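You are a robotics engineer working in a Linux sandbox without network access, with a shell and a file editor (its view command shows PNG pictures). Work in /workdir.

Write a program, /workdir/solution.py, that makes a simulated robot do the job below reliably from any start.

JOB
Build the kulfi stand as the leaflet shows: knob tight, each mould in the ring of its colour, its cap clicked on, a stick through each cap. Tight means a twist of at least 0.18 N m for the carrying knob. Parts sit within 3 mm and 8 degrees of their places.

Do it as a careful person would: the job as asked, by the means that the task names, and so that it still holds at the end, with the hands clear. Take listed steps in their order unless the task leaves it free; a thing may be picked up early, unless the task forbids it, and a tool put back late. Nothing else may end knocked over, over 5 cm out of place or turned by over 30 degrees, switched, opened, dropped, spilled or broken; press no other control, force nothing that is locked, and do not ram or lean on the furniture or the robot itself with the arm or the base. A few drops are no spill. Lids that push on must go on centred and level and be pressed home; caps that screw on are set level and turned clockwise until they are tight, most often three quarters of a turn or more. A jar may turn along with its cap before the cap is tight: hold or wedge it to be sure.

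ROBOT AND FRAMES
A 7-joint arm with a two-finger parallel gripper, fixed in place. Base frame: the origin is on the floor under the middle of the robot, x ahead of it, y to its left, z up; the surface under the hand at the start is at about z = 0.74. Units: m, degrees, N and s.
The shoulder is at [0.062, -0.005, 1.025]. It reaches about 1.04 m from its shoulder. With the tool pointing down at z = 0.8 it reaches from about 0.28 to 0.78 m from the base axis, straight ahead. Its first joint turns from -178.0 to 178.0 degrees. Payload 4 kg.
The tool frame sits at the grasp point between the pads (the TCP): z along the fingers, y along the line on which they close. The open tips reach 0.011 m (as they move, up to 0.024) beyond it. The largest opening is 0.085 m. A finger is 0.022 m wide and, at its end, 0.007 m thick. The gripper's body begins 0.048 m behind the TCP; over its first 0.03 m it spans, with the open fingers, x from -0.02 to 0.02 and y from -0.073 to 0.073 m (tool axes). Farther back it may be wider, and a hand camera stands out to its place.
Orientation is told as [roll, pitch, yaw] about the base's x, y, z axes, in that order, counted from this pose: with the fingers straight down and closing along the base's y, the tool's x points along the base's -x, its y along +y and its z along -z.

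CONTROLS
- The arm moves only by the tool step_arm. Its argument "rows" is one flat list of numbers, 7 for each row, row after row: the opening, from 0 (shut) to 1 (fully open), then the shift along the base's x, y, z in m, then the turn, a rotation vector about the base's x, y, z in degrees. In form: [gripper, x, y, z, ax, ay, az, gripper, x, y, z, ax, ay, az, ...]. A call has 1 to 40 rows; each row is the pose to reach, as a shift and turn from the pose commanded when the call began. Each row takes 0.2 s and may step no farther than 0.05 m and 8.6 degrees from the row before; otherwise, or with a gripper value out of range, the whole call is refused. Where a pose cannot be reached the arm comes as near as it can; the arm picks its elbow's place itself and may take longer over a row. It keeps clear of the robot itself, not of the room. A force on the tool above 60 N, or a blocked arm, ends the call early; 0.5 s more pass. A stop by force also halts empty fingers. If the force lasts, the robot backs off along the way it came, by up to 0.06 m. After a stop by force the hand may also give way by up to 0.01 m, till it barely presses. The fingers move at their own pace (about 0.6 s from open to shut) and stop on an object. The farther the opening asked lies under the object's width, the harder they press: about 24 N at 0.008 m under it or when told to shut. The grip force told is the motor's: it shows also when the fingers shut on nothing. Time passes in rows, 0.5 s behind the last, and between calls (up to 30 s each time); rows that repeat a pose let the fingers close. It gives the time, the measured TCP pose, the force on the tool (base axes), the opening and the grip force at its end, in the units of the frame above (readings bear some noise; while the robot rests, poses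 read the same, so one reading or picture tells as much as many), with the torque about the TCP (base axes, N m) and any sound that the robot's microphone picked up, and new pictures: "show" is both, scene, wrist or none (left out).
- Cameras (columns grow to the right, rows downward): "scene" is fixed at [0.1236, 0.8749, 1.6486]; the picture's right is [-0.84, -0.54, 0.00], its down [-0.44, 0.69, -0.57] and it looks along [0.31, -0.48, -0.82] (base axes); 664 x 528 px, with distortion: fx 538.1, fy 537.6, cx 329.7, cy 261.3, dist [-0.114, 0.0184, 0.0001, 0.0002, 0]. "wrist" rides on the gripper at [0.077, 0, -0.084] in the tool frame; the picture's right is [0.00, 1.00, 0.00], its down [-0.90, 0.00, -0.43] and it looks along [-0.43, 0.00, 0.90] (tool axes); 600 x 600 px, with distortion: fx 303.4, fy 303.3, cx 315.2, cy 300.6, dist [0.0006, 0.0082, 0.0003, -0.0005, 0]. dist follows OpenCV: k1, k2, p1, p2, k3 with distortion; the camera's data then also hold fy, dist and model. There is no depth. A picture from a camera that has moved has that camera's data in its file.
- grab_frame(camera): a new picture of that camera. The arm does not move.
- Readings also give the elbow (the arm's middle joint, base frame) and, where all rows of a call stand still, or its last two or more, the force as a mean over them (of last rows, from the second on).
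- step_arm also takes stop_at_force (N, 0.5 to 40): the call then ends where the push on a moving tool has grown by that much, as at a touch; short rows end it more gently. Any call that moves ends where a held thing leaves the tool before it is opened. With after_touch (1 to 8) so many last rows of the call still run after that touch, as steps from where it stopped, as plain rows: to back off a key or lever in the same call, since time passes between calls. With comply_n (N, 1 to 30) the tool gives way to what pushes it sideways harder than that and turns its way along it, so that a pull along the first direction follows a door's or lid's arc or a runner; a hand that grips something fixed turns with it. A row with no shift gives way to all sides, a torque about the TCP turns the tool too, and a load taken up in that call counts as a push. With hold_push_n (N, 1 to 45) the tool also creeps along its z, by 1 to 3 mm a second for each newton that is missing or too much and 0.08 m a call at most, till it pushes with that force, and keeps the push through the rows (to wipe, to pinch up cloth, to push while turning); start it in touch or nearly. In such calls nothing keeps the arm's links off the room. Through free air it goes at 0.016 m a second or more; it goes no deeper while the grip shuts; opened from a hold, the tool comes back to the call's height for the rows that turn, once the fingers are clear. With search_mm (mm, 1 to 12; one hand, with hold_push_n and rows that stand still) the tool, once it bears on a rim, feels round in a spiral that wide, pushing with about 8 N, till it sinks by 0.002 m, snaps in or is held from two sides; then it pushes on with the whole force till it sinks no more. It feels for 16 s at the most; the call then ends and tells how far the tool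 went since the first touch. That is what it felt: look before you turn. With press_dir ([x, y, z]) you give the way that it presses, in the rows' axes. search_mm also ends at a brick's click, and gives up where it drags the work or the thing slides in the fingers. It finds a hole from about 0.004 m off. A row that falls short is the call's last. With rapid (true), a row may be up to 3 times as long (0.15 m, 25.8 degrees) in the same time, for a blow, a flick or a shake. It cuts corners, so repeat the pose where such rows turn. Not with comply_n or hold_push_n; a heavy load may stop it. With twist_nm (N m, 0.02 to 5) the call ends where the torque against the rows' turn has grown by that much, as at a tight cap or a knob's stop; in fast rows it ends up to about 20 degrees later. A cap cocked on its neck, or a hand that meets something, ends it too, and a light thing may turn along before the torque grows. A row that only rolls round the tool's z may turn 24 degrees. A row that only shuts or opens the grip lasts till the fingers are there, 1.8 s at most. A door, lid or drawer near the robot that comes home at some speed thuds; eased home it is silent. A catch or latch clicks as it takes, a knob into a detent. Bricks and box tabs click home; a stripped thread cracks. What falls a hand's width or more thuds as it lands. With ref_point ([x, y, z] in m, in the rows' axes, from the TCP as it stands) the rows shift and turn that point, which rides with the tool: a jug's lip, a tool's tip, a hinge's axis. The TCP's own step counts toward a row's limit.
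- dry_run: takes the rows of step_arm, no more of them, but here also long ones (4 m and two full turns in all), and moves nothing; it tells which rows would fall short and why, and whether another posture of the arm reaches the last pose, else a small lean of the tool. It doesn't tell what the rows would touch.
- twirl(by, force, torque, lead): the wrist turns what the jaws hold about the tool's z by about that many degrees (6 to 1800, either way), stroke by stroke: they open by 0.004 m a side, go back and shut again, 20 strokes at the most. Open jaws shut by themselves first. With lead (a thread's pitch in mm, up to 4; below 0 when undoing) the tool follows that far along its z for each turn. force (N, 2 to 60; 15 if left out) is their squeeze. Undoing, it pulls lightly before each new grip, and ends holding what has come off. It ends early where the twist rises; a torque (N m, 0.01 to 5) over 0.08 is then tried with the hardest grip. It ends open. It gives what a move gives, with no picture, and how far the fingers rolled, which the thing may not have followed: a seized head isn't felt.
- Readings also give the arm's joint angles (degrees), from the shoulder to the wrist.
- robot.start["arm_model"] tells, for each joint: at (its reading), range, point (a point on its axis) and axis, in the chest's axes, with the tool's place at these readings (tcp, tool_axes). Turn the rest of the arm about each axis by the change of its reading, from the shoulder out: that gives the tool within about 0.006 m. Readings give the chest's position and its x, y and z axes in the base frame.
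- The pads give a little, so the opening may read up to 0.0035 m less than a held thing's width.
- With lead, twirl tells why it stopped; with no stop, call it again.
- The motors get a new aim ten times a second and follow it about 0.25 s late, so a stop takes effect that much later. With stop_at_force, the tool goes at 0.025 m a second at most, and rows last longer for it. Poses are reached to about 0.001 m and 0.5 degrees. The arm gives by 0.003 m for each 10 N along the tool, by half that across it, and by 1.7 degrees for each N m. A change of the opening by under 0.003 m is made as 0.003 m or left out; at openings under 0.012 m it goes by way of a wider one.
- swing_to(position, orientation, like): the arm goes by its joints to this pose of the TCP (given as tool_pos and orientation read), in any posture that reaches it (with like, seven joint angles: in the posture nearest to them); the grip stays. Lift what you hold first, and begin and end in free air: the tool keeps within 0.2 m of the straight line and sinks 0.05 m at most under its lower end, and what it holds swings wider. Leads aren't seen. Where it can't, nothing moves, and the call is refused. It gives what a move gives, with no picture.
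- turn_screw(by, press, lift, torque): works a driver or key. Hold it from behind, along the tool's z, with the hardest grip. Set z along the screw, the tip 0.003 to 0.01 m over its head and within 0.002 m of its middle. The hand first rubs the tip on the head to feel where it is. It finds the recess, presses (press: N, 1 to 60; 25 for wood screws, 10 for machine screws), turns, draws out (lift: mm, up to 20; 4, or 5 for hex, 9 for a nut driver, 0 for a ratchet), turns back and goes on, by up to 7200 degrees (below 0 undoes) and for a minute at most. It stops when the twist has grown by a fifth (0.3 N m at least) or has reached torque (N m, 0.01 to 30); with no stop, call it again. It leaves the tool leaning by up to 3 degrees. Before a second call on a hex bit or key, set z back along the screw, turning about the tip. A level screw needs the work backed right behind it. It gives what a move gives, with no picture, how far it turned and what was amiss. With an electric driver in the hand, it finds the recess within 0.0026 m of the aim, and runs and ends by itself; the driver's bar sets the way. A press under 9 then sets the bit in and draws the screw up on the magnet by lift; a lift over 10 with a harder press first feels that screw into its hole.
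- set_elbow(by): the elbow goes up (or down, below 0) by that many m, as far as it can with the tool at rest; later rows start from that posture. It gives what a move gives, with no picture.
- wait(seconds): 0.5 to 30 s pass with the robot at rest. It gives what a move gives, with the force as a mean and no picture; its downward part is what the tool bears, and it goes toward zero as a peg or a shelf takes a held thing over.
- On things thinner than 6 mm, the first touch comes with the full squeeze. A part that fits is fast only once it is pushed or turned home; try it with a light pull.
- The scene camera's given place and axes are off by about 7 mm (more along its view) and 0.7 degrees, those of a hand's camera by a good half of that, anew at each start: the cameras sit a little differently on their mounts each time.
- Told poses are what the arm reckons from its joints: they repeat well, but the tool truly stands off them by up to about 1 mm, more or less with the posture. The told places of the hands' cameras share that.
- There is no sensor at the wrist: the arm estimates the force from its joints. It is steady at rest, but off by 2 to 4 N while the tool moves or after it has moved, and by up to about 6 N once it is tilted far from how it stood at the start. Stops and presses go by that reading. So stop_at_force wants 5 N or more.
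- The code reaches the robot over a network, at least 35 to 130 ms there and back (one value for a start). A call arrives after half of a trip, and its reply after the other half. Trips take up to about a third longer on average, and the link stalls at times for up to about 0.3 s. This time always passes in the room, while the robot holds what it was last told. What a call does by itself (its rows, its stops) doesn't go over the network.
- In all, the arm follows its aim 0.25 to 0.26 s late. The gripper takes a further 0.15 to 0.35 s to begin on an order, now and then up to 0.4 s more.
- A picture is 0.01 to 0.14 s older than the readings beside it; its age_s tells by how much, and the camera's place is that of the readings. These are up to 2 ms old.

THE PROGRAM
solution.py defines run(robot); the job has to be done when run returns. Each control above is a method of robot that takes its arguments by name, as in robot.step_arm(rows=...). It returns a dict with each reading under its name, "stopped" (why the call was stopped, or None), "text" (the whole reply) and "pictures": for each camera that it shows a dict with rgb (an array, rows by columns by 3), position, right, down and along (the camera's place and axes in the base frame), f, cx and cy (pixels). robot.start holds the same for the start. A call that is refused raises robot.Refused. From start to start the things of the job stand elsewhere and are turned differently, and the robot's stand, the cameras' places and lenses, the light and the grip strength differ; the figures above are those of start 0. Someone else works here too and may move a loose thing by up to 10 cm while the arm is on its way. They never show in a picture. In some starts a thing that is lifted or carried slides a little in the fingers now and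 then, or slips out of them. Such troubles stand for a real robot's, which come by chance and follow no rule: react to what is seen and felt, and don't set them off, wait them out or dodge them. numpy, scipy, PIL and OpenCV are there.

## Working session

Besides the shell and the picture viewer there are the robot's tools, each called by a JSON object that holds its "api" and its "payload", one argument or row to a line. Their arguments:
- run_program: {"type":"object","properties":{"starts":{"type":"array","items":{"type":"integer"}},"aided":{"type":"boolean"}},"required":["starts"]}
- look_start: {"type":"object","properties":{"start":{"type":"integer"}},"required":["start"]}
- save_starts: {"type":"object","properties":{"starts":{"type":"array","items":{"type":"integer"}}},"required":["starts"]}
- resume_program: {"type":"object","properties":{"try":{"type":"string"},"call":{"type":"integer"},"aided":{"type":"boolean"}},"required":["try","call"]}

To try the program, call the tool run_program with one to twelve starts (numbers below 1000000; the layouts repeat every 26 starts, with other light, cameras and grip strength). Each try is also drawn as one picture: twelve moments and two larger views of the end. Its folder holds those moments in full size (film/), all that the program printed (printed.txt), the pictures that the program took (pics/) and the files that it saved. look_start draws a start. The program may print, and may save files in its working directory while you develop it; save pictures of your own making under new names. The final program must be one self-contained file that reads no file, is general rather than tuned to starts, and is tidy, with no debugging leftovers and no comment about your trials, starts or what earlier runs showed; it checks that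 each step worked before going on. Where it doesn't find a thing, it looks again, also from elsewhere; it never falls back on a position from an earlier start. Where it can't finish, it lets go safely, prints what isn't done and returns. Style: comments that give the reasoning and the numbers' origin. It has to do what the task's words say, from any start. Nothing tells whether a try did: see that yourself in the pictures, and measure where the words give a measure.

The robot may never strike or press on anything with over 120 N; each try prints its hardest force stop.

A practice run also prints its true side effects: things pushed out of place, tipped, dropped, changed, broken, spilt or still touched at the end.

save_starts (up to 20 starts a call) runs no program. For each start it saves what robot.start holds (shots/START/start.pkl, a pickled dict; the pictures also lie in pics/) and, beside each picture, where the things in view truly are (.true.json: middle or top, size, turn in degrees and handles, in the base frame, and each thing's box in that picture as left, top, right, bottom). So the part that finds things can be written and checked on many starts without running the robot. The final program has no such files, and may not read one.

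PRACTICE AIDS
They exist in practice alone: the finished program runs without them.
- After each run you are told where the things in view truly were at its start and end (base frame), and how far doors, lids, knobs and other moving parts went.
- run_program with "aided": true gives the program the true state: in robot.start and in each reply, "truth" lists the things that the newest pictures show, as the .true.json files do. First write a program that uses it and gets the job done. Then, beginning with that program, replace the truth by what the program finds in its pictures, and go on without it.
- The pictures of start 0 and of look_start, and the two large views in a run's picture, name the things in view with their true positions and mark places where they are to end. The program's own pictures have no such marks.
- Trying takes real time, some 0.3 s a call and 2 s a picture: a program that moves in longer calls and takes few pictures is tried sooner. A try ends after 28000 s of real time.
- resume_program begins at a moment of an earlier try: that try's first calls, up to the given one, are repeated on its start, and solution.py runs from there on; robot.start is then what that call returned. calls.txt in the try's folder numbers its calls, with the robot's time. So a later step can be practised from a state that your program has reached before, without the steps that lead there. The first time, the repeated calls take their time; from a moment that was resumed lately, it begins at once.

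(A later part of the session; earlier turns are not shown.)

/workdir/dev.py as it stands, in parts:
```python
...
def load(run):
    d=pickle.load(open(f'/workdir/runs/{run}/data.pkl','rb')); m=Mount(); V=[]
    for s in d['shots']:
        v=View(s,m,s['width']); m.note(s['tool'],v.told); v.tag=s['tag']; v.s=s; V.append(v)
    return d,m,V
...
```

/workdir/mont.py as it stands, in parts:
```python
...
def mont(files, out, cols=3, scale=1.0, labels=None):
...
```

{"api": "run_program", "payload": {
  "starts": [140,141,142,143,144,145,146,147,148,149]
}}

```text
start 140: the program ran to its end; ended at 1117 s after 463 calls; force stops 0; side effects: none; picture: runs/033_start140/film.png
truly, at the start (base frame, m): kulfi stand middle [0.67, 0.26, 0.806], turned -90.0 degrees; drip dish middle [0.706, 0.464, 0.759], turned -90.0 degrees; holder plate middle [0.498, 0.586, 0.767], turned 135.0 degrees; spacer tube middle [0.49, -0.072, 0.771], turned 82.0 degrees; red mould middle [0.49, 0.086, 0.786], turned -2.0 degrees; bamboo stick middle [0.53, 0.107, 0.812], turned -90.0 degrees; yellow mould middle [0.673, 0.107, 0.786], turned 4.0 degrees; bamboo stick middle [0.53, 0.072, 0.812], turned -90.0 degrees; green mould middle [0.743, -0.13, 0.786], turned 136.0 degrees; bamboo stick middle [0.53, 0.037, 0.812], turned -90.0 degrees; blue mould middle [0.74, 0.0, 0.786], turned 139.0 degrees; bamboo stick middle [0.53, 0.002, 0.812], turned -90.0 degrees; carrying knob middle [0.478, -0.027, 0.766], turned -72.0 degrees; red mould cap middle [0.586, 0.112, 0.76], turned -115.0 degrees; yellow mould cap middle [0.632, -0.139, 0.76], turned -17.0 degrees; green mould cap middle [0.63, 0.037, 0.76], turned -90.0 degrees
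truly, at the end (base frame, m): kulfi stand middle [0.669, 0.26, 0.806], turned -90.0 degrees; drip dish middle [0.67, 0.261, 0.759], turned -1.0 degrees; holder plate middle [0.669, 0.261, 0.807], turned -90.0 degrees; spacer tube middle [0.67, 0.26, 0.838], turned 177.0 degrees; red mould middle [0.634, 0.297, 0.79], turned -33.0 degrees; bamboo stick middle [0.634, 0.225, 0.82], turned -40.0 degrees; yellow mould middle [0.634, 0.225, 0.79], turned 16.0 degrees; bamboo stick middle [0.634, 0.297, 0.82], turned 139.0 degrees; green mould middle [0.705, 0.225, 0.79], turned 121.0 degrees; blue mould middle [0.706, 0.296, 0.79], turned 178.0 degrees; bamboo stick middle [0.705, 0.297, 0.82], turned -126.0 degrees; carrying knob middle [0.669, 0.26, 0.876], turned -64.0 degrees; red mould cap middle [0.634, 0.297, 0.827], turned -135.0 degrees; yellow mould cap middle [0.634, 0.225, 0.827], turned 47.0 degrees; green mould cap middle [0.705, 0.225, 0.827], turned -110.0 degrees; blue mould cap middle [0.706, 0.296, 0.827], turned -24.0 degrees
Setback with the drip dish: something has been moved.
The knob is tightened to 0.46 N m.
The kulfi stand is built.

start 141: the program ran to its end; ended at 1163 s after 561 calls; force stops 0; side effects: none; picture: runs/033_start141/film.png
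truly, at the start (base frame, m): kulfi stand middle [0.668, 0.367, 0.806], turned -90.0 degrees; drip dish middle [0.757, 0.557, 0.759], turned -90.0 degrees; holder plate middle [0.55, 0.682, 0.767], turned -69.0 degrees; spacer tube middle [0.547, 0.042, 0.771], turned 121.0 degrees; red mould middle [0.762, 0.05, 0.786], turned -93.0 degrees; bamboo stick middle [0.584, 0.2, 0.812], turned -93.0 degrees; yellow mould middle [0.739, 0.197, 0.786], turned 109.0 degrees; bamboo stick middle [0.583, 0.165, 0.812], turned -93.0 degrees; green mould middle [0.793, -0.026, 0.786], turned 177.0 degrees; bamboo stick middle [0.581, 0.13, 0.812], turned -93.0 degrees; blue mould middle [0.765, 0.12, 0.786], turned -93.0 degrees; bamboo stick middle [0.579, 0.095, 0.812], turned -93.0 degrees; carrying knob middle [0.581, -0.032, 0.766], turned -136.0 degrees; red mould cap middle [0.635, 0.22, 0.76], turned 47.0 degrees; yellow mould cap middle [0.688, -0.045, 0.76], turned -100.0 degrees; green mould cap middle [0.681, 0.125, 0.76], turned -93.0 degrees
truly, at the end (base frame, m): kulfi stand middle [0.668, 0.367, 0.806], turned -90.0 degrees; drip dish middle [0.668, 0.368, 0.759], turned -90.0 degrees; holder plate middle [0.667, 0.367, 0.807], turned -90.0 degrees; spacer tube middle [0.667, 0.367, 0.838], turned 131.0 degrees; red mould middle [0.632, 0.403, 0.79], turned -111.0 degrees; bamboo stick middle [0.703, 0.403, 0.821], turned -128.0 degrees; yellow mould middle [0.632, 0.331, 0.79], turned 143.0 degrees; bamboo stick middle [0.632, 0.331, 0.82], turned -83.0 degrees; bamboo stick middle [0.632, 0.403, 0.821], turned -168.0 degrees; blue mould middle [0.703, 0.403, 0.79], turned -98.0 degrees; bamboo stick middle [0.703, 0.331, 0.82], turned -118.0 degrees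; carrying knob middle [0.668, 0.367, 0.876], turned -112.0 degrees; red mould cap middle [0.632, 0.403, 0.827], turned 75.0 degrees; yellow mould cap middle [0.632, 0.331, 0.827], turned -41.0 degrees; green mould cap middle [0.704, 0.331, 0.827], turned -132.0 degrees; blue mould cap middle [0.703, 0.403, 0.827], turned -64.0 degrees
The knob is tightened to 0.33 N m.
Setback with the red cap: the red cap is not in the fingers.
The kulfi stand is built.

start 142: the program ran to its end; ended at 1120 s after 474 calls; force stops 0; side effects: none; picture: runs/033_start142/film.png
truly, at the start (base frame, m): kulfi stand middle [0.566, 0.263, 0.806], turned 87.0 degrees; drip dish middle [0.705, 0.455, 0.759], turned -90.0 degrees; holder plate middle [0.499, 0.564, 0.766], turned 97.0 degrees; spacer tube middle [0.583, -0.038, 0.771], turned 35.0 degrees; red mould middle [0.717, -0.035, 0.786], turned -85.0 degrees; bamboo stick middle [0.521, 0.089, 0.812], turned -85.0 degrees; yellow mould middle [0.721, 0.135, 0.786], turned -151.0 degrees; bamboo stick middle [0.524, 0.054, 0.812], turned -85.0 degrees; green mould middle [0.799, -0.138, 0.758], turned -88.0 degrees; bamboo stick middle [0.527, 0.019, 0.812], turned -85.0 degrees; blue mould middle [0.711, 0.034, 0.786], turned -85.0 degrees; bamboo stick middle [0.53, -0.016, 0.812], turned -85.0 degrees; carrying knob middle [0.479, -0.063, 0.766], turned -91.0 degrees; red mould cap middle [0.582, 0.088, 0.76], turned 8.0 degrees; yellow mould cap middle [0.669, -0.148, 0.76], turned 160.0 degrees; green mould cap middle [0.65, -0.028, 0.76], turned 112.0 degrees
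truly, at the end (base frame, m): kulfi stand middle [0.566, 0.264, 0.806], turned 87.0 degrees; drip dish middle [0.566, 0.263, 0.759], turned 87.0 degrees; holder plate middle [0.567, 0.263, 0.807], turned -93.0 degrees; spacer tube middle [0.567, 0.264, 0.838], turned 86.0 degrees; red mould middle [0.532, 0.301, 0.79], turned -117.0 degrees; bamboo stick middle [0.604, 0.296, 0.821], turned -138.0 degrees; yellow mould middle [0.529, 0.229, 0.79], turned -129.0 degrees; bamboo stick middle [0.533, 0.301, 0.82], turned 142.0 degrees; green mould middle [0.602, 0.225, 0.79], turned 73.0 degrees; bamboo stick middle [0.528, 0.229, 0.821], turned -23.0 degrees; blue mould middle [0.604, 0.296, 0.79], turned -16.0 degrees; bamboo stick middle [0.602, 0.225, 0.82], turned -53.0 degrees; carrying knob middle [0.566, 0.264, 0.876], turned -83.0 degrees; red mould cap middle [0.532, 0.301, 0.827], turned -3.0 degrees; yellow mould cap middle [0.529, 0.229, 0.827], turned -169.0 degrees; green mould cap middle [0.602, 0.225, 0.827], turned 100.0 degrees
The knob is tightened to 0.40 N m.
The kulfi stand is built.

start 143: the program ran to its end; ended at 1153 s after 456 calls; force stops 0; side effects: none; picture: runs/033_start143/film.png
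truly, at the start (base frame, m): kulfi stand middle [0.664, 0.216, 0.806], turned -96.0 degrees; drip dish middle [0.755, 0.405, 0.759], turned -90.0 degrees; holder plate middle [0.54, 0.535, 0.766], turned 164.0 degrees; spacer tube middle [0.613, -0.014, 0.771], turned -173.0 degrees; red mould middle [0.796, -0.074, 0.786], turned 9.0 degrees; bamboo stick middle [0.58, 0.057, 0.812], turned -90.0 degrees; yellow mould middle [0.765, 0.057, 0.786], turned -90.0 degrees; bamboo stick middle [0.58, 0.022, 0.812], turned -90.0 degrees; green mould middle [0.822, -0.15, 0.776], turned -118.0 degrees; bamboo stick middle [0.58, -0.013, 0.812], turned -90.0 degrees; blue mould middle [0.765, -0.013, 0.786], turned -90.0 degrees; bamboo stick middle [0.58, -0.048, 0.812], turned -90.0 degrees; carrying knob middle [0.515, 0.001, 0.756], turned 88.0 degrees; red mould cap middle [0.68, 0.057, 0.76], turned -90.0 degrees; yellow mould cap middle [0.694, -0.18, 0.76], turned 174.0 degrees; green mould cap middle [0.68, -0.013, 0.76], turned -90.0 degrees
truly, at the end (base frame, m): kulfi stand middle [0.664, 0.216, 0.806], turned -96.0 degrees; drip dish middle [0.665, 0.216, 0.759], turned -6.0 degrees; holder plate middle [0.664, 0.216, 0.807], turned -96.0 degrees; spacer tube middle [0.664, 0.216, 0.838], turned -70.0 degrees; red mould middle [0.633, 0.255, 0.79], turned -16.0 degrees; yellow mould middle [0.624, 0.184, 0.79], turned -76.0 degrees; bamboo stick middle [0.633, 0.255, 0.82], turned 148.0 degrees; green mould middle [0.697, 0.176, 0.79], turned 89.0 degrees; bamboo stick middle [0.624, 0.184, 0.82], turned -41.0 degrees; blue mould middle [0.705, 0.248, 0.79], turned -11.0 degrees; bamboo stick middle [0.696, 0.175, 0.82], turned -61.0 degrees; carrying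 knob middle [0.664, 0.216, 0.876], turned -42.0 degrees; red mould cap middle [0.633, 0.255, 0.827], turned -115.0 degrees; yellow mould cap middle [0.624, 0.184, 0.827], turned -146.0 degrees; green mould cap middle [0.697, 0.176, 0.827], turned -116.0 degrees; blue mould cap middle [0.705, 0.248, 0.827], turned 89.0 degrees
The knob is tightened to 0.43 N m.
Setback with the green mould: something has been moved.
The kulfi stand is built.

start 144: the program ran to its end; ended at 1401 s after 590 calls; force stops 0; side effects: kulfi green on the floor; picture: runs/033_start144/film.png
truly, at the start (base frame, m): kulfi stand middle [0.554, -0.398, 0.806], turned -136.0 degrees; drip dish middle [0.758, -0.308, 0.759], turned -135.0 degrees; holder plate middle [0.651, -0.134, 0.766], turned -172.0 degrees; spacer tube middle [0.38, -0.503, 0.771], turned -134.0 degrees; red mould middle [0.387, -0.697, 0.786], turned -151.0 degrees; bamboo stick middle [0.38, -0.441, 0.812], turned -135.0 degrees; yellow mould middle [0.473, -0.538, 0.786], turned -167.0 degrees; bamboo stick middle [0.355, -0.465, 0.812], turned -135.0 degrees; green mould middle [0.401, -0.796, 0.758], turned -148.0 degrees; bamboo stick middle [0.33, -0.49, 0.812], turned -135.0 degrees; blue mould middle [0.461, -0.621, 0.786], turned -135.0 degrees; bamboo stick middle [0.305, -0.515, 0.812], turned -135.0 degrees; carrying knob middle [0.23, -0.643, 0.766], turned 24.0 degrees; red mould cap middle [0.431, -0.465, 0.76], turned 99.0 degrees; yellow mould cap middle [0.286, -0.698, 0.76], turned -75.0 degrees; green mould cap middle [0.401, -0.561, 0.76], turned -135.0 degrees
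truly, at the end (base frame, m): kulfi stand middle [0.554, -0.398, 0.806], turned -136.0 degrees; drip dish middle [0.554, -0.398, 0.759], turned -46.0 degrees; holder plate middle [0.554, -0.398, 0.807], turned -136.0 degrees; red mould middle [0.555, -0.347, 0.79], turned -158.0 degrees; bamboo stick middle [0.381, -0.441, 0.812], turned -135.0 degrees; yellow mould middle [0.503, -0.398, 0.79], turned -139.0 degrees; bamboo stick middle [0.356, -0.466, 0.812], turned -135.0 degrees; bamboo stick middle [0.093, -0.467, 0.743], turned 65.0 degrees; bamboo stick middle [0.306, -0.515, 0.812], turned -135.0 degrees; red mould cap middle [0.555, -0.347, 0.827], turned 59.0 degrees; yellow mould cap middle [0.503, -0.398, 0.827], turned -46.0 degrees; green mould cap middle [0.402, -0.561, 0.76], turned -135.0 degrees; mould board middle [0.366, -0.576, 0.759], turned -135.0 degrees; napkin middle [0.175, -0.795, 0.772], its own corners [[0.236, -0.752, 0.74], [0.217, -0.842, 0.744], [0.112, -0.845, 0.741], [0.14, -0.77, 0.775]], 19% lying open
The knob is tightened to 0.36 N m.
Setback with the green mould: the arm stopped short (stopped in row 9: the held thing left the tool; the commanded pose is now the measured one).
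Setback with the stick for the blue cap: the arm stopped short (stopped in row 6: the held thing left the tool; the commanded pose is now the measured one).
Setback with the stick for the blue cap: the arm stopped short (stopped in row 38: the held thing left the tool; the commanded pose is now the measured one).
Setback with the stick for the blue cap: the stick for the blue cap has slid in the fingers.
Setback with the stick for the blue cap: the stick for the blue cap has slid in the fingers.
Setback with the stick for the blue cap: the stick for the blue cap has slid in the fingers.
Setback with the stick for the blue cap: the stick for the blue cap has slid in the fingers.
Setback with the stick for the blue cap: the stick for the blue cap has slid in the fingers.
Setback with the stick for the blue cap: the stick for the blue cap has slid in the fingers.
Setback with the stick for the blue cap: the stick for the blue cap has slid in the fingers.
Setback with the stick for the blue cap: the stick for the blue cap has slid in the fingers.
Setback with the stick for the blue cap: the stick for the blue cap has slid in the fingers.
Setback with the stick for the blue cap: the stick for the blue cap has slid in the fingers.
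Setback with the stick for the blue cap: the stick for the blue cap has slid in the fingers.
Setback with the stick for the blue cap: the stick for the blue cap has slid in the fingers.
Stopped: Setback('the arm stopped short (stopped in row 6: the held thing left the tool; the commanded pose is now the measured one)').
Not done: green mould, green cap, stick for the blue cap, stick for the green cap, stick for the yellow cap, stick for the red cap.

start 145: the program ran to its end; ended at 1064 s after 442 calls; force stops 0; side effects: none; picture: runs/033_start145/film.png
truly, at the start (base frame, m): kulfi stand middle [0.705, 0.262, 0.806], turned -92.0 degrees; drip dish middle [0.742, 0.455, 0.759], turned -90.0 degrees; holder plate middle [0.535, 0.498, 0.766], turned -141.0 degrees; spacer tube middle [0.546, -0.062, 0.771], turned 106.0 degrees; red mould middle [0.765, -0.033, 0.786], turned -90.0 degrees; bamboo stick middle [0.58, 0.107, 0.812], turned -90.0 degrees; yellow mould middle [0.765, 0.107, 0.786], turned -90.0 degrees; bamboo stick middle [0.58, 0.072, 0.812], turned -90.0 degrees; green mould middle [0.833, -0.123, 0.776], turned -108.0 degrees; bamboo stick middle [0.58, 0.037, 0.812], turned -90.0 degrees; blue mould middle [0.765, 0.037, 0.786], turned -90.0 degrees; bamboo stick middle [0.58, 0.002, 0.812], turned -90.0 degrees; carrying knob middle [0.534, 0.034, 0.766], turned -81.0 degrees; red mould cap middle [0.648, 0.127, 0.76], turned -55.0 degrees; yellow mould cap middle [0.68, -0.103, 0.76], turned -90.0 degrees; green mould cap middle [0.68, 0.037, 0.76], turned -90.0 degrees
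truly, at the end (base frame, m): kulfi stand middle [0.705, 0.262, 0.806], turned -92.0 degrees; drip dish middle [0.705, 0.262, 0.759], turned -2.0 degrees; holder plate middle [0.705, 0.261, 0.807], turned -92.0 degrees; spacer tube middle [0.705, 0.262, 0.838], turned 133.0 degrees; red mould middle [0.67, 0.298, 0.79], turned -123.0 degrees; yellow mould middle [0.668, 0.226, 0.79], turned -76.0 degrees; bamboo stick middle [0.74, 0.224, 0.82], turned -101.0 degrees; green mould middle [0.74, 0.224, 0.79], turned -4.0 degrees; bamboo stick middle [0.668, 0.226, 0.821], turned -71.0 degrees; blue mould middle [0.743, 0.297, 0.79], turned -96.0 degrees; bamboo stick middle [0.669, 0.298, 0.82], turned 162.0 degrees; carrying knob middle [0.705, 0.262, 0.876], turned -70.0 degrees; red mould cap middle [0.67, 0.298, 0.827], turned -117.0 degrees; yellow mould cap middle [0.668, 0.226, 0.827], turned -11.0 degrees; green mould cap middle [0.74, 0.224, 0.827], turned -112.0 degrees; blue mould cap middle [0.743, 0.297, 0.827], turned -62.0 degrees
The knob is tightened to 0.27 N m.
The kulfi stand is built.

start 146: the program ran to its end; ended at 1211 s after 448 calls; force stops 0; side effects: none; picture: runs/033_start146/film.png
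truly, at the start (base frame, m): kulfi stand middle [0.608, 0.323, 0.806], turned 177.0 degrees; drip dish middle [0.705, 0.505, 0.759], turned -90.0 degrees; holder plate middle [0.52, 0.539, 0.767], turned -81.0 degrees; spacer tube middle [0.494, 0.131, 0.771], turned 144.0 degrees; red mould middle [0.728, 0.128, 0.786], turned -164.0 degrees; bamboo stick middle [0.53, 0.157, 0.812], turned -90.0 degrees; yellow mould middle [0.755, 0.238, 0.758], turned -2.0 degrees; bamboo stick middle [0.53, 0.122, 0.812], turned -90.0 degrees; green mould middle [0.786, -0.082, 0.776], turned -130.0 degrees; bamboo stick middle [0.53, 0.087, 0.812], turned -90.0 degrees; blue mould middle [0.572, 0.099, 0.786], turned -1.0 degrees; bamboo stick middle [0.53, 0.052, 0.812], turned -90.0 degrees; carrying knob middle [0.488, -0.169, 0.756], turned -33.0 degrees; red mould cap middle [0.602, 0.194, 0.76], turned 131.0 degrees; yellow mould cap middle [0.765, 0.04, 0.757], turned 28.0 degrees; green mould cap middle [0.63, 0.087, 0.76], turned -90.0 degrees
truly, at the end (base frame, m): kulfi stand middle [0.608, 0.323, 0.806], turned 177.0 degrees; drip dish middle [0.607, 0.324, 0.759], turned -2.0 degrees; holder plate middle [0.608, 0.324, 0.807], turned -92.0 degrees; spacer tube middle [0.531, 0.28, 0.748], turned 24.0 degrees; red mould middle [0.573, 0.361, 0.79], turned 168.0 degrees; bamboo stick middle [0.57, 0.289, 0.821], turned -116.0 degrees; yellow mould middle [0.57, 0.289, 0.79], turned 50.0 degrees; bamboo stick middle [0.572, 0.361, 0.821], turned -141.0 degrees; green mould middle [0.642, 0.287, 0.79], turned -157.0 degrees; bamboo stick middle [0.642, 0.287, 0.821], turned -162.0 degrees; blue mould middle [0.644, 0.358, 0.79], turned 26.0 degrees; bamboo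 stick middle [0.644, 0.359, 0.821], turned -137.0 degrees; carrying knob middle [0.488, -0.169, 0.756], turned -33.0 degrees; red mould cap middle [0.573, 0.361, 0.827], turned 86.0 degrees; yellow mould cap middle [0.57, 0.289, 0.827], turned 32.0 degrees; green mould cap middle [0.642, 0.287, 0.827], turned -92.0 degrees
Setback with the spacer tube: something has been moved.
Setback with the spacer tube: the arm stopped short (stopped in row 7: the held thing left the tool; the commanded pose is now the measured one).
Setback with the spacer tube: there was no way to grip the spacer tube.
Setback with the spacer tube: there was no way to grip the spacer tube.
Setback with the spacer tube: there was no way to grip the spacer tube.
Setback with the spacer tube: there was no way to grip the spacer tube.
Setback with the spacer tube: there was no way to grip the spacer tube.
Setback with the spacer tube: there was no way to grip the spacer tube.
Setback with the spacer tube: there was no way to grip the spacer tube.
Setback with the spacer tube: there was no way to grip the spacer tube.
Setback with the spacer tube: there was no way to grip the spacer tube.
Setback with the spacer tube: there was no way to grip the spacer tube.
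Setback with the spacer tube: there was no way to grip the spacer tube.
Setback with the spacer tube: there was no way to grip the spacer tube.
Setback with the spacer tube: there was no way to grip the spacer tube.
Not done: spacer tube, knob.

start 147: the program ran to its end; ended at 1065 s after 459 calls; force stops 0; side effects: none; picture: runs/033_start147/film.png
truly, at the start (base frame, m): kulfi stand middle [0.647, 0.271, 0.806], turned -90.0 degrees; drip dish middle [0.705, 0.455, 0.759], turned -90.0 degrees; holder plate middle [0.518, 0.567, 0.766], turned -105.0 degrees; spacer tube middle [0.499, 0.101, 0.771], turned 91.0 degrees; red mould middle [0.715, -0.033, 0.786], turned -90.0 degrees; bamboo stick middle [0.53, 0.107, 0.812], turned -90.0 degrees; yellow mould middle [0.741, 0.132, 0.786], turned 42.0 degrees; bamboo stick middle [0.53, 0.072, 0.812], turned -90.0 degrees; green mould middle [0.802, -0.03, 0.776], turned 95.0 degrees; bamboo stick middle [0.53, 0.037, 0.812], turned -90.0 degrees; blue mould middle [0.715, 0.037, 0.786], turned -90.0 degrees; bamboo stick middle [0.53, 0.002, 0.812], turned -90.0 degrees; carrying knob middle [0.593, -0.111, 0.766], turned -10.0 degrees; red mould cap middle [0.617, 0.131, 0.76], turned -60.0 degrees; yellow mould cap middle [0.778, -0.14, 0.75], turned 12.0 degrees; green mould cap middle [0.63, 0.037, 0.76], turned -90.0 degrees
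truly, at the end (base frame, m): kulfi stand middle [0.647, 0.271, 0.806], turned -91.0 degrees; drip dish middle [0.647, 0.272, 0.759], turned -2.0 degrees; holder plate middle [0.648, 0.272, 0.807], turned -91.0 degrees; spacer tube middle [0.647, 0.271, 0.838], turned 111.0 degrees; red mould middle [0.612, 0.308, 0.79], turned -123.0 degrees; bamboo stick middle [0.683, 0.235, 0.821], turned 139.0 degrees; yellow mould middle [0.611, 0.237, 0.79], turned 51.0 degrees; bamboo stick middle [0.61, 0.237, 0.82], turned -64.0 degrees; green mould middle [0.684, 0.235, 0.79], turned -159.0 degrees; bamboo stick middle [0.612, 0.308, 0.821], turned 153.0 degrees; blue mould middle [0.684, 0.307, 0.79], turned -96.0 degrees; bamboo stick middle [0.684, 0.307, 0.821], turned -127.0 degrees; carrying knob middle [0.647, 0.271, 0.876], turned 13.0 degrees; red mould cap middle [0.612, 0.308, 0.827], turned -102.0 degrees; yellow mould cap middle [0.611, 0.237, 0.827], turned 72.0 degrees; green mould cap middle [0.684, 0.235, 0.827], turned -114.0 degrees
The knob is tightened to 0.35 N m.
Setback with the stick for the yellow cap: the stick for the yellow cap has slid in the fingers.
The kulfi stand is built.

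start 148: the program ran to its end; ended at 1092 s after 455 calls; force stops 0; side effects: none; picture: runs/033_start148/film.png
truly, at the start (base frame, m): kulfi stand middle [0.565, 0.268, 0.806], turned 176.0 degrees; drip dish middle [0.705, 0.463, 0.759], turned -90.0 degrees; holder plate middle [0.501, 0.568, 0.767], turned -86.0 degrees; spacer tube middle [0.498, 0.084, 0.771], turned 150.0 degrees; red mould middle [0.715, -0.033, 0.786], turned -90.0 degrees; bamboo stick middle [0.53, 0.107, 0.812], turned -90.0 degrees; yellow mould middle [0.715, 0.107, 0.786], turned -90.0 degrees; bamboo stick middle [0.53, 0.072, 0.812], turned -90.0 degrees; green mould middle [0.807, -0.098, 0.758], turned 93.0 degrees; bamboo stick middle [0.53, 0.037, 0.812], turned -90.0 degrees; blue mould middle [0.715, 0.037, 0.786], turned -90.0 degrees; bamboo stick middle [0.53, 0.002, 0.812], turned -90.0 degrees; carrying knob middle [0.487, -0.021, 0.766], turned 20.0 degrees; red mould cap middle [0.63, 0.107, 0.76], turned -90.0 degrees; yellow mould cap middle [0.784, -0.017, 0.75], turned 95.0 degrees; green mould cap middle [0.593, -0.003, 0.76], turned 68.0 degrees
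truly, at the end (base frame, m): kulfi stand middle [0.565, 0.268, 0.806], turned 176.0 degrees; drip dish middle [0.565, 0.268, 0.759], turned 85.0 degrees; holder plate middle [0.565, 0.268, 0.807], turned -94.0 degrees; spacer tube middle [0.565, 0.269, 0.838], turned 172.0 degrees; red mould middle [0.532, 0.306, 0.79], turned -126.0 degrees; bamboo stick middle [0.526, 0.237, 0.82], turned -84.0 degrees; yellow mould middle [0.525, 0.236, 0.79], turned -79.0 degrees; bamboo stick middle [0.532, 0.306, 0.82], turned 136.0 degrees; green mould middle [0.598, 0.229, 0.79], turned -170.0 degrees; bamboo stick middle [0.599, 0.229, 0.82], turned 150.0 degrees; blue mould middle [0.604, 0.301, 0.79], turned -19.0 degrees; bamboo stick middle [0.604, 0.301, 0.82], turned 21.0 degrees; carrying knob middle [0.565, 0.268, 0.876], turned -1.0 degrees; red mould cap middle [0.532, 0.306, 0.827], turned -126.0 degrees; yellow mould cap middle [0.525, 0.236, 0.827], turned 140.0 degrees; green mould cap middle [0.598, 0.229, 0.827], turned 53.0 degrees
The knob is tightened to 0.41 N m.
The kulfi stand is built.

start 149: the program ran to its end; ended at 1109 s after 448 calls; force stops 0; side effects: none; picture: runs/033_start149/film.png
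truly, at the start (base frame, m): kulfi stand middle [0.583, 0.304, 0.806], turned -96.0 degrees; drip dish middle [0.707, 0.515, 0.759], turned -91.0 degrees; holder plate middle [0.509, 0.614, 0.767], turned -24.0 degrees; spacer tube middle [0.498, 0.063, 0.771], turned 49.0 degrees; red mould middle [0.715, 0.017, 0.786], turned -90.0 degrees; bamboo stick middle [0.53, 0.157, 0.812], turned -90.0 degrees; yellow mould middle [0.715, 0.157, 0.786], turned -90.0 degrees; bamboo stick middle [0.53, 0.122, 0.812], turned -90.0 degrees; green mould middle [0.802, -0.022, 0.776], turned 112.0 degrees; bamboo stick middle [0.53, 0.087, 0.812], turned -90.0 degrees; blue mould middle [0.715, 0.087, 0.786], turned -90.0 degrees; bamboo stick middle [0.53, 0.052, 0.812], turned -90.0 degrees; carrying knob middle [0.548, -0.171, 0.756], turned 151.0 degrees; red mould cap middle [0.579, 0.161, 0.76], turned 42.0 degrees; yellow mould cap middle [0.671, -0.085, 0.76], turned -5.0 degrees; green mould cap middle [0.63, 0.087, 0.76], turned -90.0 degrees
truly, at the end (base frame, m): kulfi stand middle [0.583, 0.304, 0.806], turned -96.0 degrees; drip dish middle [0.583, 0.305, 0.759], turned -96.0 degrees; holder plate middle [0.583, 0.304, 0.807], turned -96.0 degrees; spacer tube middle [0.583, 0.304, 0.838], turned 63.0 degrees; red mould middle [0.551, 0.345, 0.79], turned -128.0 degrees; bamboo stick middle [0.624, 0.336, 0.82], turned -146.0 degrees; yellow mould middle [0.544, 0.273, 0.79], turned -71.0 degrees; bamboo stick middle [0.544, 0.272, 0.82], turned -86.0 degrees; green mould middle [0.615, 0.265, 0.79], turned -144.0 degrees; bamboo stick middle [0.551, 0.345, 0.82], turned 134.0 degrees; blue mould middle [0.623, 0.336, 0.79], turned -91.0 degrees; bamboo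 stick middle [0.616, 0.265, 0.821], turned 134.0 degrees; carrying knob middle [0.583, 0.304, 0.876], turned 18.0 degrees; red mould cap middle [0.551, 0.345, 0.827], turned 14.0 degrees; yellow mould cap middle [0.544, 0.273, 0.827], turned 64.0 degrees; green mould cap middle [0.615, 0.265, 0.827], turned -125.0 degrees
The knob is tightened to 0.36 N m.
The kulfi stand is built.
```

View /workdir/runs/033_start144/film.png

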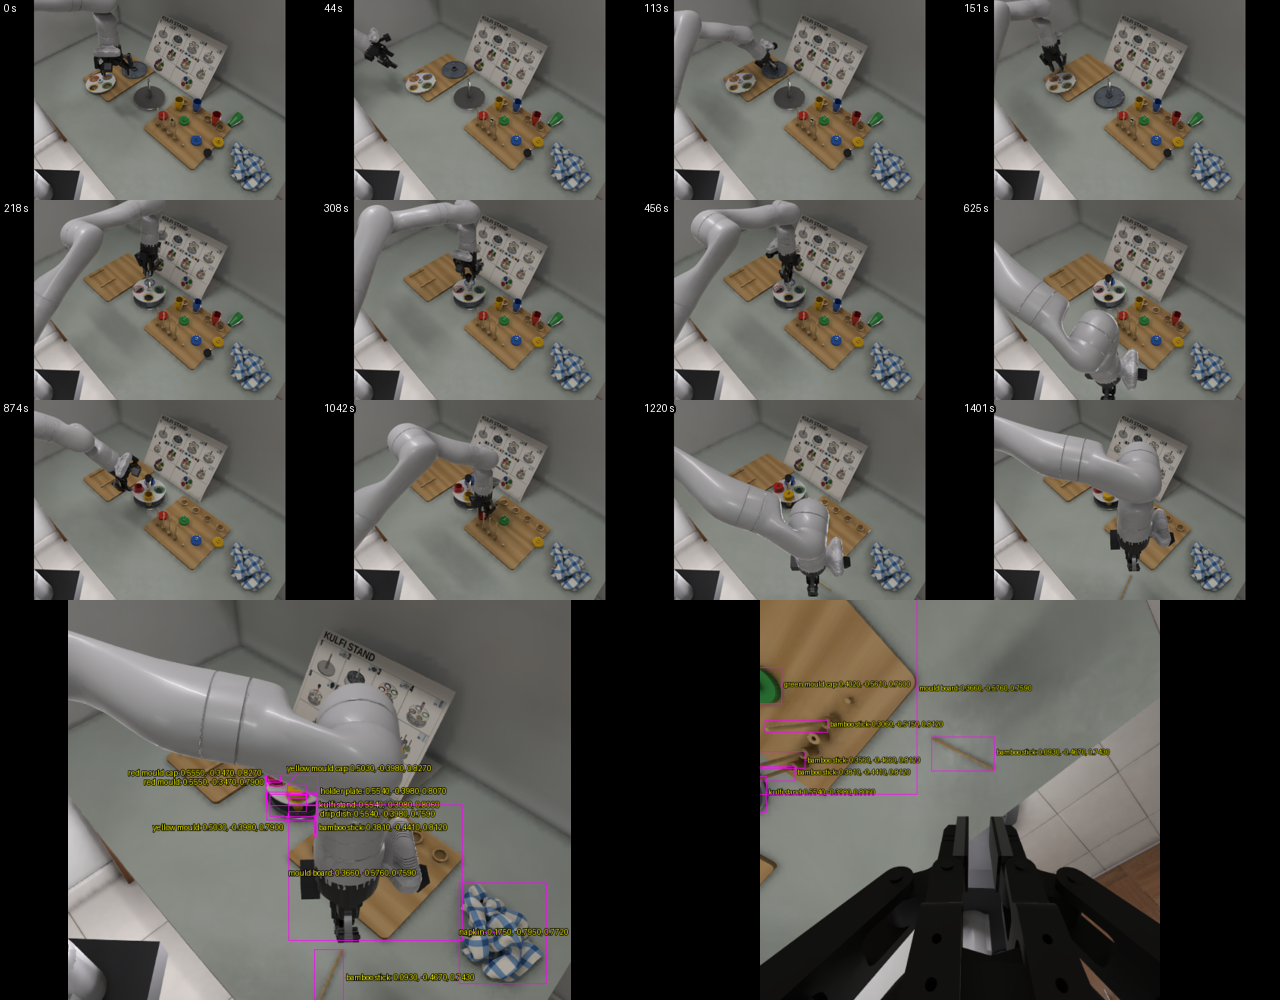

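View /workdir/runs/033_start146/film.png

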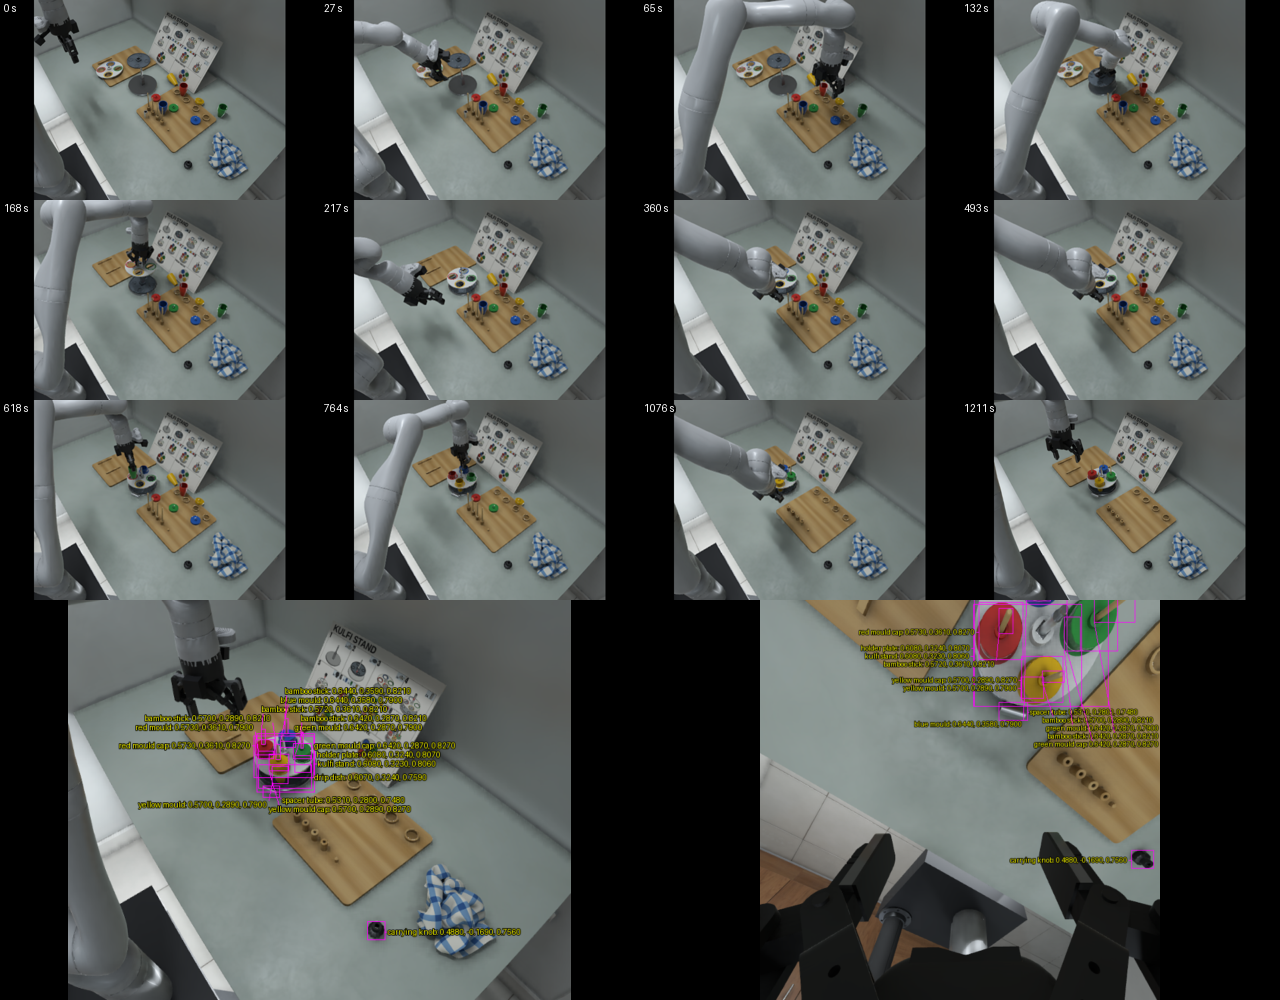

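```bash
cd /workdir && ls runs/033_start144 runs/033_start144/film && ls runs/033_start144/pics | sed -n '1,6p' && ls runs/033_start144/pics | wc -l && ls runs/033_start146/pics | wc -l && head -c 700 runs/033_start146/pics/$(ls runs/033_start146/pics | grep json | sed -n 30p); cat mont.py
```

```text
runs/033_start144:
calls.txt
film
film.png
pics
printed.txt
solution.py

runs/033_start144/film:
00_0s.png
01_44s.png
02_113s.png
03_151s.png
04_218s.png
05_308s.png
06_456s.png
07_625s.png
08_874s.png
09_1042s.png
10_1220s.png
11_1401s.png
000_scene.json
000_scene.png
000_wrist.json
000_wrist.png
005_wrist.json
005_wrist.png
316
284
{"position": [0.5564, 0.1306, 0.9165], "right": [-0.0024, -1.0, -0.0034], "down": [-0.954, 0.0013, 0.2998], "along": [-0.2998, 0.004, -0.954], "f": 303.4, "cx": 315.2, "cy": 300.6, "fy": 303.3, "dist": [0.0006, 0.0082, 0.0003, -0.0005, 0], "model": "radial", "age_s": 0.122}import cv2, numpy as np, sys
def mont(files, out, cols=3, scale=1.0, labels=None):
    ims=[cv2.imread(f) if isinstance(f,str) else f for f in files]
    h=max(i.shape[0] for i in ims); w=max(i.shape[1] for i in ims)
    rows=(len(ims)+cols-1)//cols
    M=np.zeros((rows*h,cols*w,3),np.uint8)
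    for k,i in enumerate(ims):
        r,c=divmod(k,cols); M[r*h:r*h+i.shape[0],c*w:c*w+i.shape[1]]=i
        if labels: cv2.putText(M,str(labels[k]),(c*w+5,r*h+22),0,0.7,(0,255,255),2)
    if scale!=1: M=cv2.resize(M,None,fx=scale,fy=scale,interpolation=cv2.INTER_AREA if scale<1 else cv2.INTER_CUBIC)
    cv2.imwrite(out,M)
if __name__=='__main__':
    mont(sys.argv[4:],sys.argv[1],int(sys.argv[2]),float(sys.argv[3]),[f.split('/')[-1][:-4] for f in sys.argv[4:]])
```

```bash
cd /workdir && export OMP_NUM_THREADS=1 OPENBLAS_NUM_THREADS=1 && cat > pl.py <<'E'
"""python pl.py RUN t0 t1 : lists the pictures of a final-build run with times and camera places"""
import sys,glob,json,numpy as np
d=f'runs/{sys.argv[1]}'; T={int(l.split()[0]):float(l.split()[1]) for l in open(d+'/calls.txt') if l[0].isdigit()}
for f in sorted(glob.glob(d+'/pics/*_wrist.json')):
    n=int(f.split('/')[-1][:3]); t=T.get(n,0)
    if float(sys.argv[2])<=t<=float(sys.argv[3]):
        j=json.load(open(f)); A=np.array([j['right'],j['down'],j['along']]).T; M=np.array([[0,1,0],[-.9,0,-.43],[-.43,0,.9]]).T; R=A@M.T
        print(n,t,((j['position']-R@[.077,0,-.084])*1000).round().astype(int),'z',R[:,2].round(2),end=' | ')
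print()
E
python pl.py 033_start144 480 600; python pl.py 033_start146 180 330; awk '$2>495 && $2<550' runs/033_start144/calls.txt | tr '\n' ';'
```

```text
214 595.6 [ 556 -398  941] z [ 0.   -0.01 -1.  ] | 216 597.8 [ 461 -623  904] z [ 0.07 -0.12 -0.99] | 
61 184.6 [520 542 861] z [ 0.01  0.06 -1.  ] | 63 199.2 [520 542 806] z [ 0.02  0.06 -1.  ] | 70 209.2 [574 220 933] z [ 0.03  0.14 -0.99] | 73 214.2 [609 325 912] z [ 0.04  0.15 -0.99] | 80 238.8 [609 325 867] z [ 0.04  0.15 -0.99] | 84 247.8 [492 131 878] z [ 0.14  0.01 -0.99] | 86 250.8 [492 130 823] z [ 0.14  0.01 -0.99] | 90 257.8 [395  44 946] z [ 0.34  0.37 -0.86] | 93 261.6 [459  92 953] z [ 0.06  0.17 -0.98] | 95 264.7 [443 146 953] z [ 0.14 -0.1  -0.98] | 98 292.1 [363 151 946] z [ 0.48 -0.12 -0.87] | 101 295.8 [492 131 878] z [ 0.14  0.   -0.99] | 103 298.9 [492 131 823] z [ 0.14  0.   -0.99] | 
180 499.3 s step_arm;181 500.1 s step_arm;182 501.5 s step_arm;183 502.4 s step_arm;184 504.4 s step_arm;185 506.4 s step_arm;186 508.7 s step_arm;187 511.2 s step_arm;188 515.0 s step_arm;189 515.9 s step_arm;190 517.7 s step_arm;191 519.5 s step_arm;192 520.4 s step_arm;193 525.2 s step_arm;194 529.8 s step_arm;195 531.2 s step_arm;196 532.6 s step_arm;197 533.5 s step_arm;198 538.5 s step_arm;199 543.6 s step_arm;200 544.4 s step_arm;201 546.0 s step_arm;202 546.8 s step_arm;
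```

```bash
cd /workdir && python pl.py 033_start144 597 660; awk '$2>595 && $2<630' runs/033_start144/calls.txt | sed 's/ s step_arm//' | tr '\n' ';'; echo; python pl.py 033_start146 298 400;  awk '$2>298 && $2<400' runs/033_start146/calls.txt | sed 's/ s step_arm//' | tr '\n' ';'
```

```text
216 597.8 [ 461 -623  904] z [ 0.07 -0.12 -0.99] | 218 602.2 [ 460 -623  849] z [ 0.07 -0.12 -0.99] | 225 621.0 [ 606 -401  918] z [ 0.14 -0.02 -0.99] | 228 624.7 [ 606 -401  897] z [ 0.14 -0.03 -0.99] | 233 631.9 [ 605 -401  875] z [ 0.14 -0.02 -0.99] | 237 639.4 [ 419 -820  868] z [ 0.37 -0.45 -0.81] | 239 646.2 [ 419 -820  813] z [ 0.35 -0.43 -0.83] | 
214 595.6;215 596.4;216 597.8;217 598.9;218 602.2;219 604.1;220 606.5;221 609.2;222 610.3;223 611.7;224 613.5;225 621.0;226 621.8;227 622.8;228 624.7;229 625.6;230 626.6;231 628.9;232 629.7;
103 298.9 [492 131 823] z [ 0.14  0.   -0.99] | 114 336.1 [475 136 942] z [ 0.32  0.43 -0.84] | 117 360.9 [544 199 953] z [ 0.03  0.18 -0.98] | 120 364.8 [519 251 952] z [ 0.15 -0.08 -0.98] | 122 367.9 [427 236 942] z [ 0.54 -0.01 -0.84] | 125 392.8 [449 167 942] z [ 0.29  0.45 -0.84] | 128 396.6 [513 235 953] z [ 0.01  0.18 -0.98] | 130 399.7 [483 285 954] z [ 0.16 -0.07 -0.98] | 
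103 298.9;104 299.8;105 301.8;106 302.6;107 326.4;108 327.2;109 328.3;110 330.2;111 331.1;112 333.3;113 334.1;114 336.1;115 337.0;116 360.1;117 360.9;118 362.0;119 363.9;120 364.8;121 367.0;122 367.9;123 369.9;124 370.8;125 392.8;126 393.6;127 394.7;128 396.6;129 397.5;130 399.7;
```

```bash
cd /workdir && python pl.py 033_start144 640 720; P=runs/033_start144/pics; Q=runs/033_start146/pics; python mont.py v/a.png 4 0.6 $(ls $P/*_wrist.png | awk -F/ '{n=substr($4,1,3)+0; if (n>=239 && n<=268) print}' | head -6) $Q/120_wrist.png $Q/122_wrist.png
```

```text
239 646.2 [ 419 -820  813] z [ 0.35 -0.43 -0.83] | 245 663.0 [ 108 -473  804] z [ 0.56 -0.12 -0.81] | 254 685.6 [ 118 -475  868] z [-0.63  0.14 -0.76] | 256 689.9 [ 116 -479  811] z [-0.62  0.16 -0.76] | 265 712.5 [  12 -341  944] z [ 0.25 -0.47 -0.85] | 269 717.9 [  41 -430  954] z [ 0.15 -0.1  -0.98] | 
```

View /workdir/v/a.png

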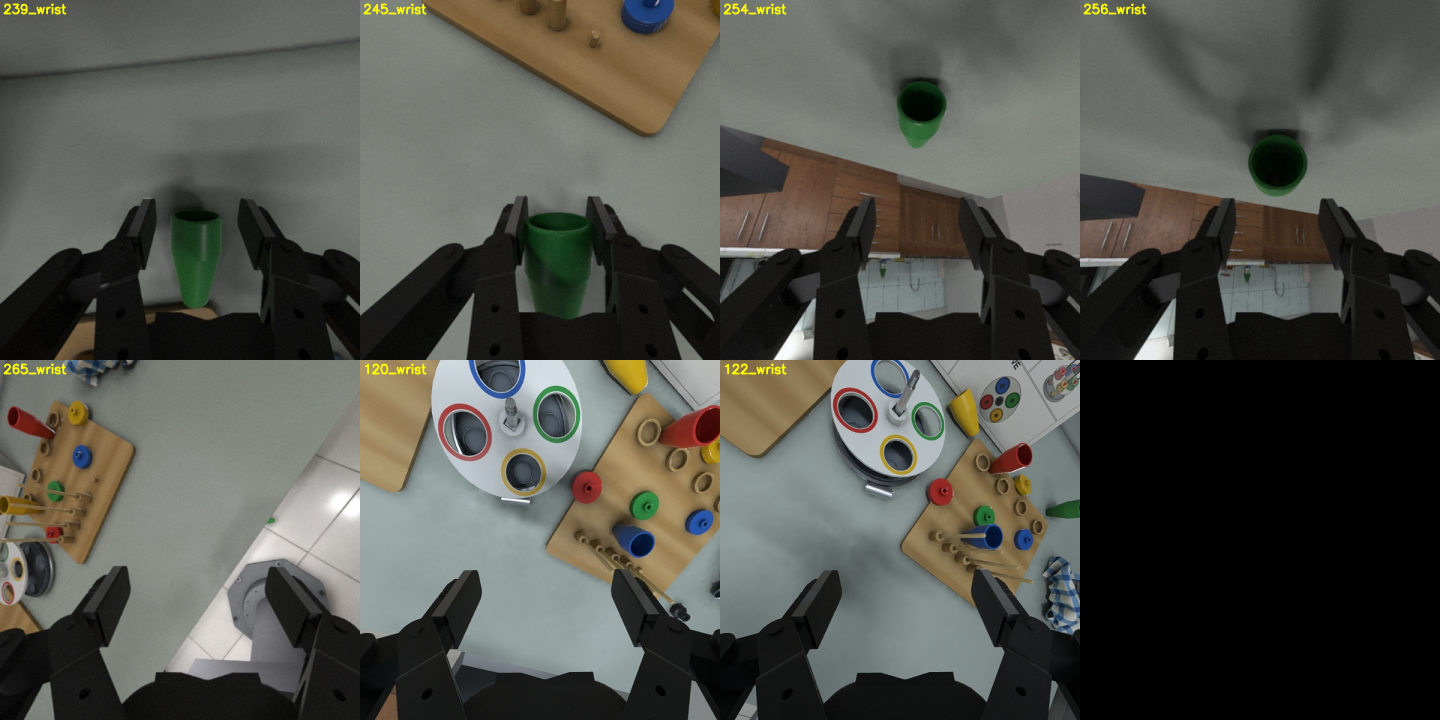

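```bash
cd /workdir && python pl.py 033_start144 1000 1500 | tr '|' '\n' | tail -42 | tr '\n' '|'; ls runs/033_start144/pics | grep png | tail -32 | cut -c1-3 | tr '\n' ' '; tail -3 runs/033_start144/calls.txt; head -3 runs/033_start144/calls.txt
```

```text
 418 1062.8 [601  35 957] z [ 0.03  0.15 -0.99] | 420 1064.9 [709 135 956] z [ 0.03  0.17 -0.98] | 422 1067.0 [861 -13 944] z [ 0.38 -0.21 -0.9 ] | 424 1069.0 [ 842 -134  935] z [ 0.58 -0.12 -0.8 ] | 427 1073.0 [ 296 -606  853] z [ 0.  0. -1.] | 429 1077.5 [ 296 -607  798] z [ 0.  0. -1.] | 435 1089.2 [ 604 -401  895] z [-0.  0. -1.] | 438 1097.4 [ 605 -401  872] z [-0.01  0.   -1.  ] | 451 1117.7 [ 605 -401  885] z [ 0.02 -0.   -1.  ] | 454 1122.0 [ 431 -466  853] z [ 0.  0. -1.] | 456 1129.8 [ 431 -466  799] z [ 0.  0. -1.] | 463 1145.5 [ 555 -347  895] z [ 0.  0. -1.] | 466 1150.8 [ 555 -348  873] z [-0.01  0.01 -1.  ] | 477 1168.8 [ 555 -348  884] z [ 0. -0. -1.] | 480 1190.8 [ 285 -700  854] z [ 0.04 -0.14 -0.99] | 482 1193.2 [ 285 -699  799] z [ 0.04 -0.14 -0.99] | 489 1211.0 [ 479 -379  895] z [ 0.1  -0.1  -0.99] | 492 1216.7 [ 501 -398  873] z [ 0.11 -0.1  -0.99] | 505 1242.6 [ 502 -399  887] z [ 0.11 -0.1  -0.99] | 508 1246.3 [ 329 -490  960] z [-0.04 -0.05 -1.  ] | 510 1252.3 [ 329 -490  905] z [-0.03 -0.06 -1.  ] | 521 1271.4 [ 251 -409  943] z [ 0.47 -0.27 -0.84] | 524 1278.9 [ 324 -470  954] z [ 0.18 -0.01 -0.98] | 526 1281.1 [ 375 -438  956] z [-0.07 -0.17 -0.98] | 528 1283.1 [ 349 -347  948] z [ 0.06 -0.54 -0.84] | 530 1285.0 [ 456 -471  840] z [-0.  0. -1.] | 532 1287.7 [ 457 -470  786] z [-0.  0. -1.] | 544 1310.1 [  35 -401  943] z [ 0.29 -0.46 -0.84] | 548 1314.4 [  69 -490  954] z [ 0.16 -0.09 -0.98] | 550 1316.4 [ 129 -485  956] z [-0.13 -0.11 -0.98] | 552 1325.6 [ 148 -393  948] z [-0.2  -0.5  -0.84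] | 554 1327.5 [ 160 -476  829] z [-0.43 -0.56 -0.71] | 556 1336.8 [ 160 -477  773] z [-0.43 -0.56 -0.71] | 565 1346.6 [ 625 -386  978] z [-0.31 -0.64 -0.7 ] | 567 1348.5 [ 625 -386  979] z [-0.31 -0.64 -0.7 ] | 570 1359.0 [ 622 -384  981] z [-0.15 -0.61 -0.78] | 572 1360.8 [ 622 -384  981] z [-0.15 -0.61 -0.78] | 574 1363.3 [ 619 -380  980] z [-0.06 -0.67 -0.74] | 580 1375.9 [ 620 -377  982] z [-0.05 -0.65 -0.75] | 582 1383.6 [ 620 -377  982] z [-0.05 -0.65 -0.75] | 585 1391.2 [ 626 -384  979] z [-0.3  -0.66 -0.68] | |548 550 552 554 556 565 567 570 572 574 580 582 585 591 593 595 601 603 605 607 610 612 615 617 619 621 625 627 630 632 634 639 588 1394.9 s step_arm
589 1397.9 s step_arm
590 1401.4 s step_arm
1 7.7 s swing_to
2 13.3 s step_arm
3 14.1 s step_arm
```

```bash
cd /workdir && python - <<'E'
import cv2
from mont import mont
ns=[565,567,570,572,574,580,585,591,603,610,619,634]
ims=[cv2.convertScaleAbs(cv2.imread(f'runs/033_start144/pics/{n}_wrist.png')[300:540,195:435],alpha=1.5) for n in ns]
mont(ims,'v/a.png',4,1.5,ns)
E
```

```text
(no output)
```

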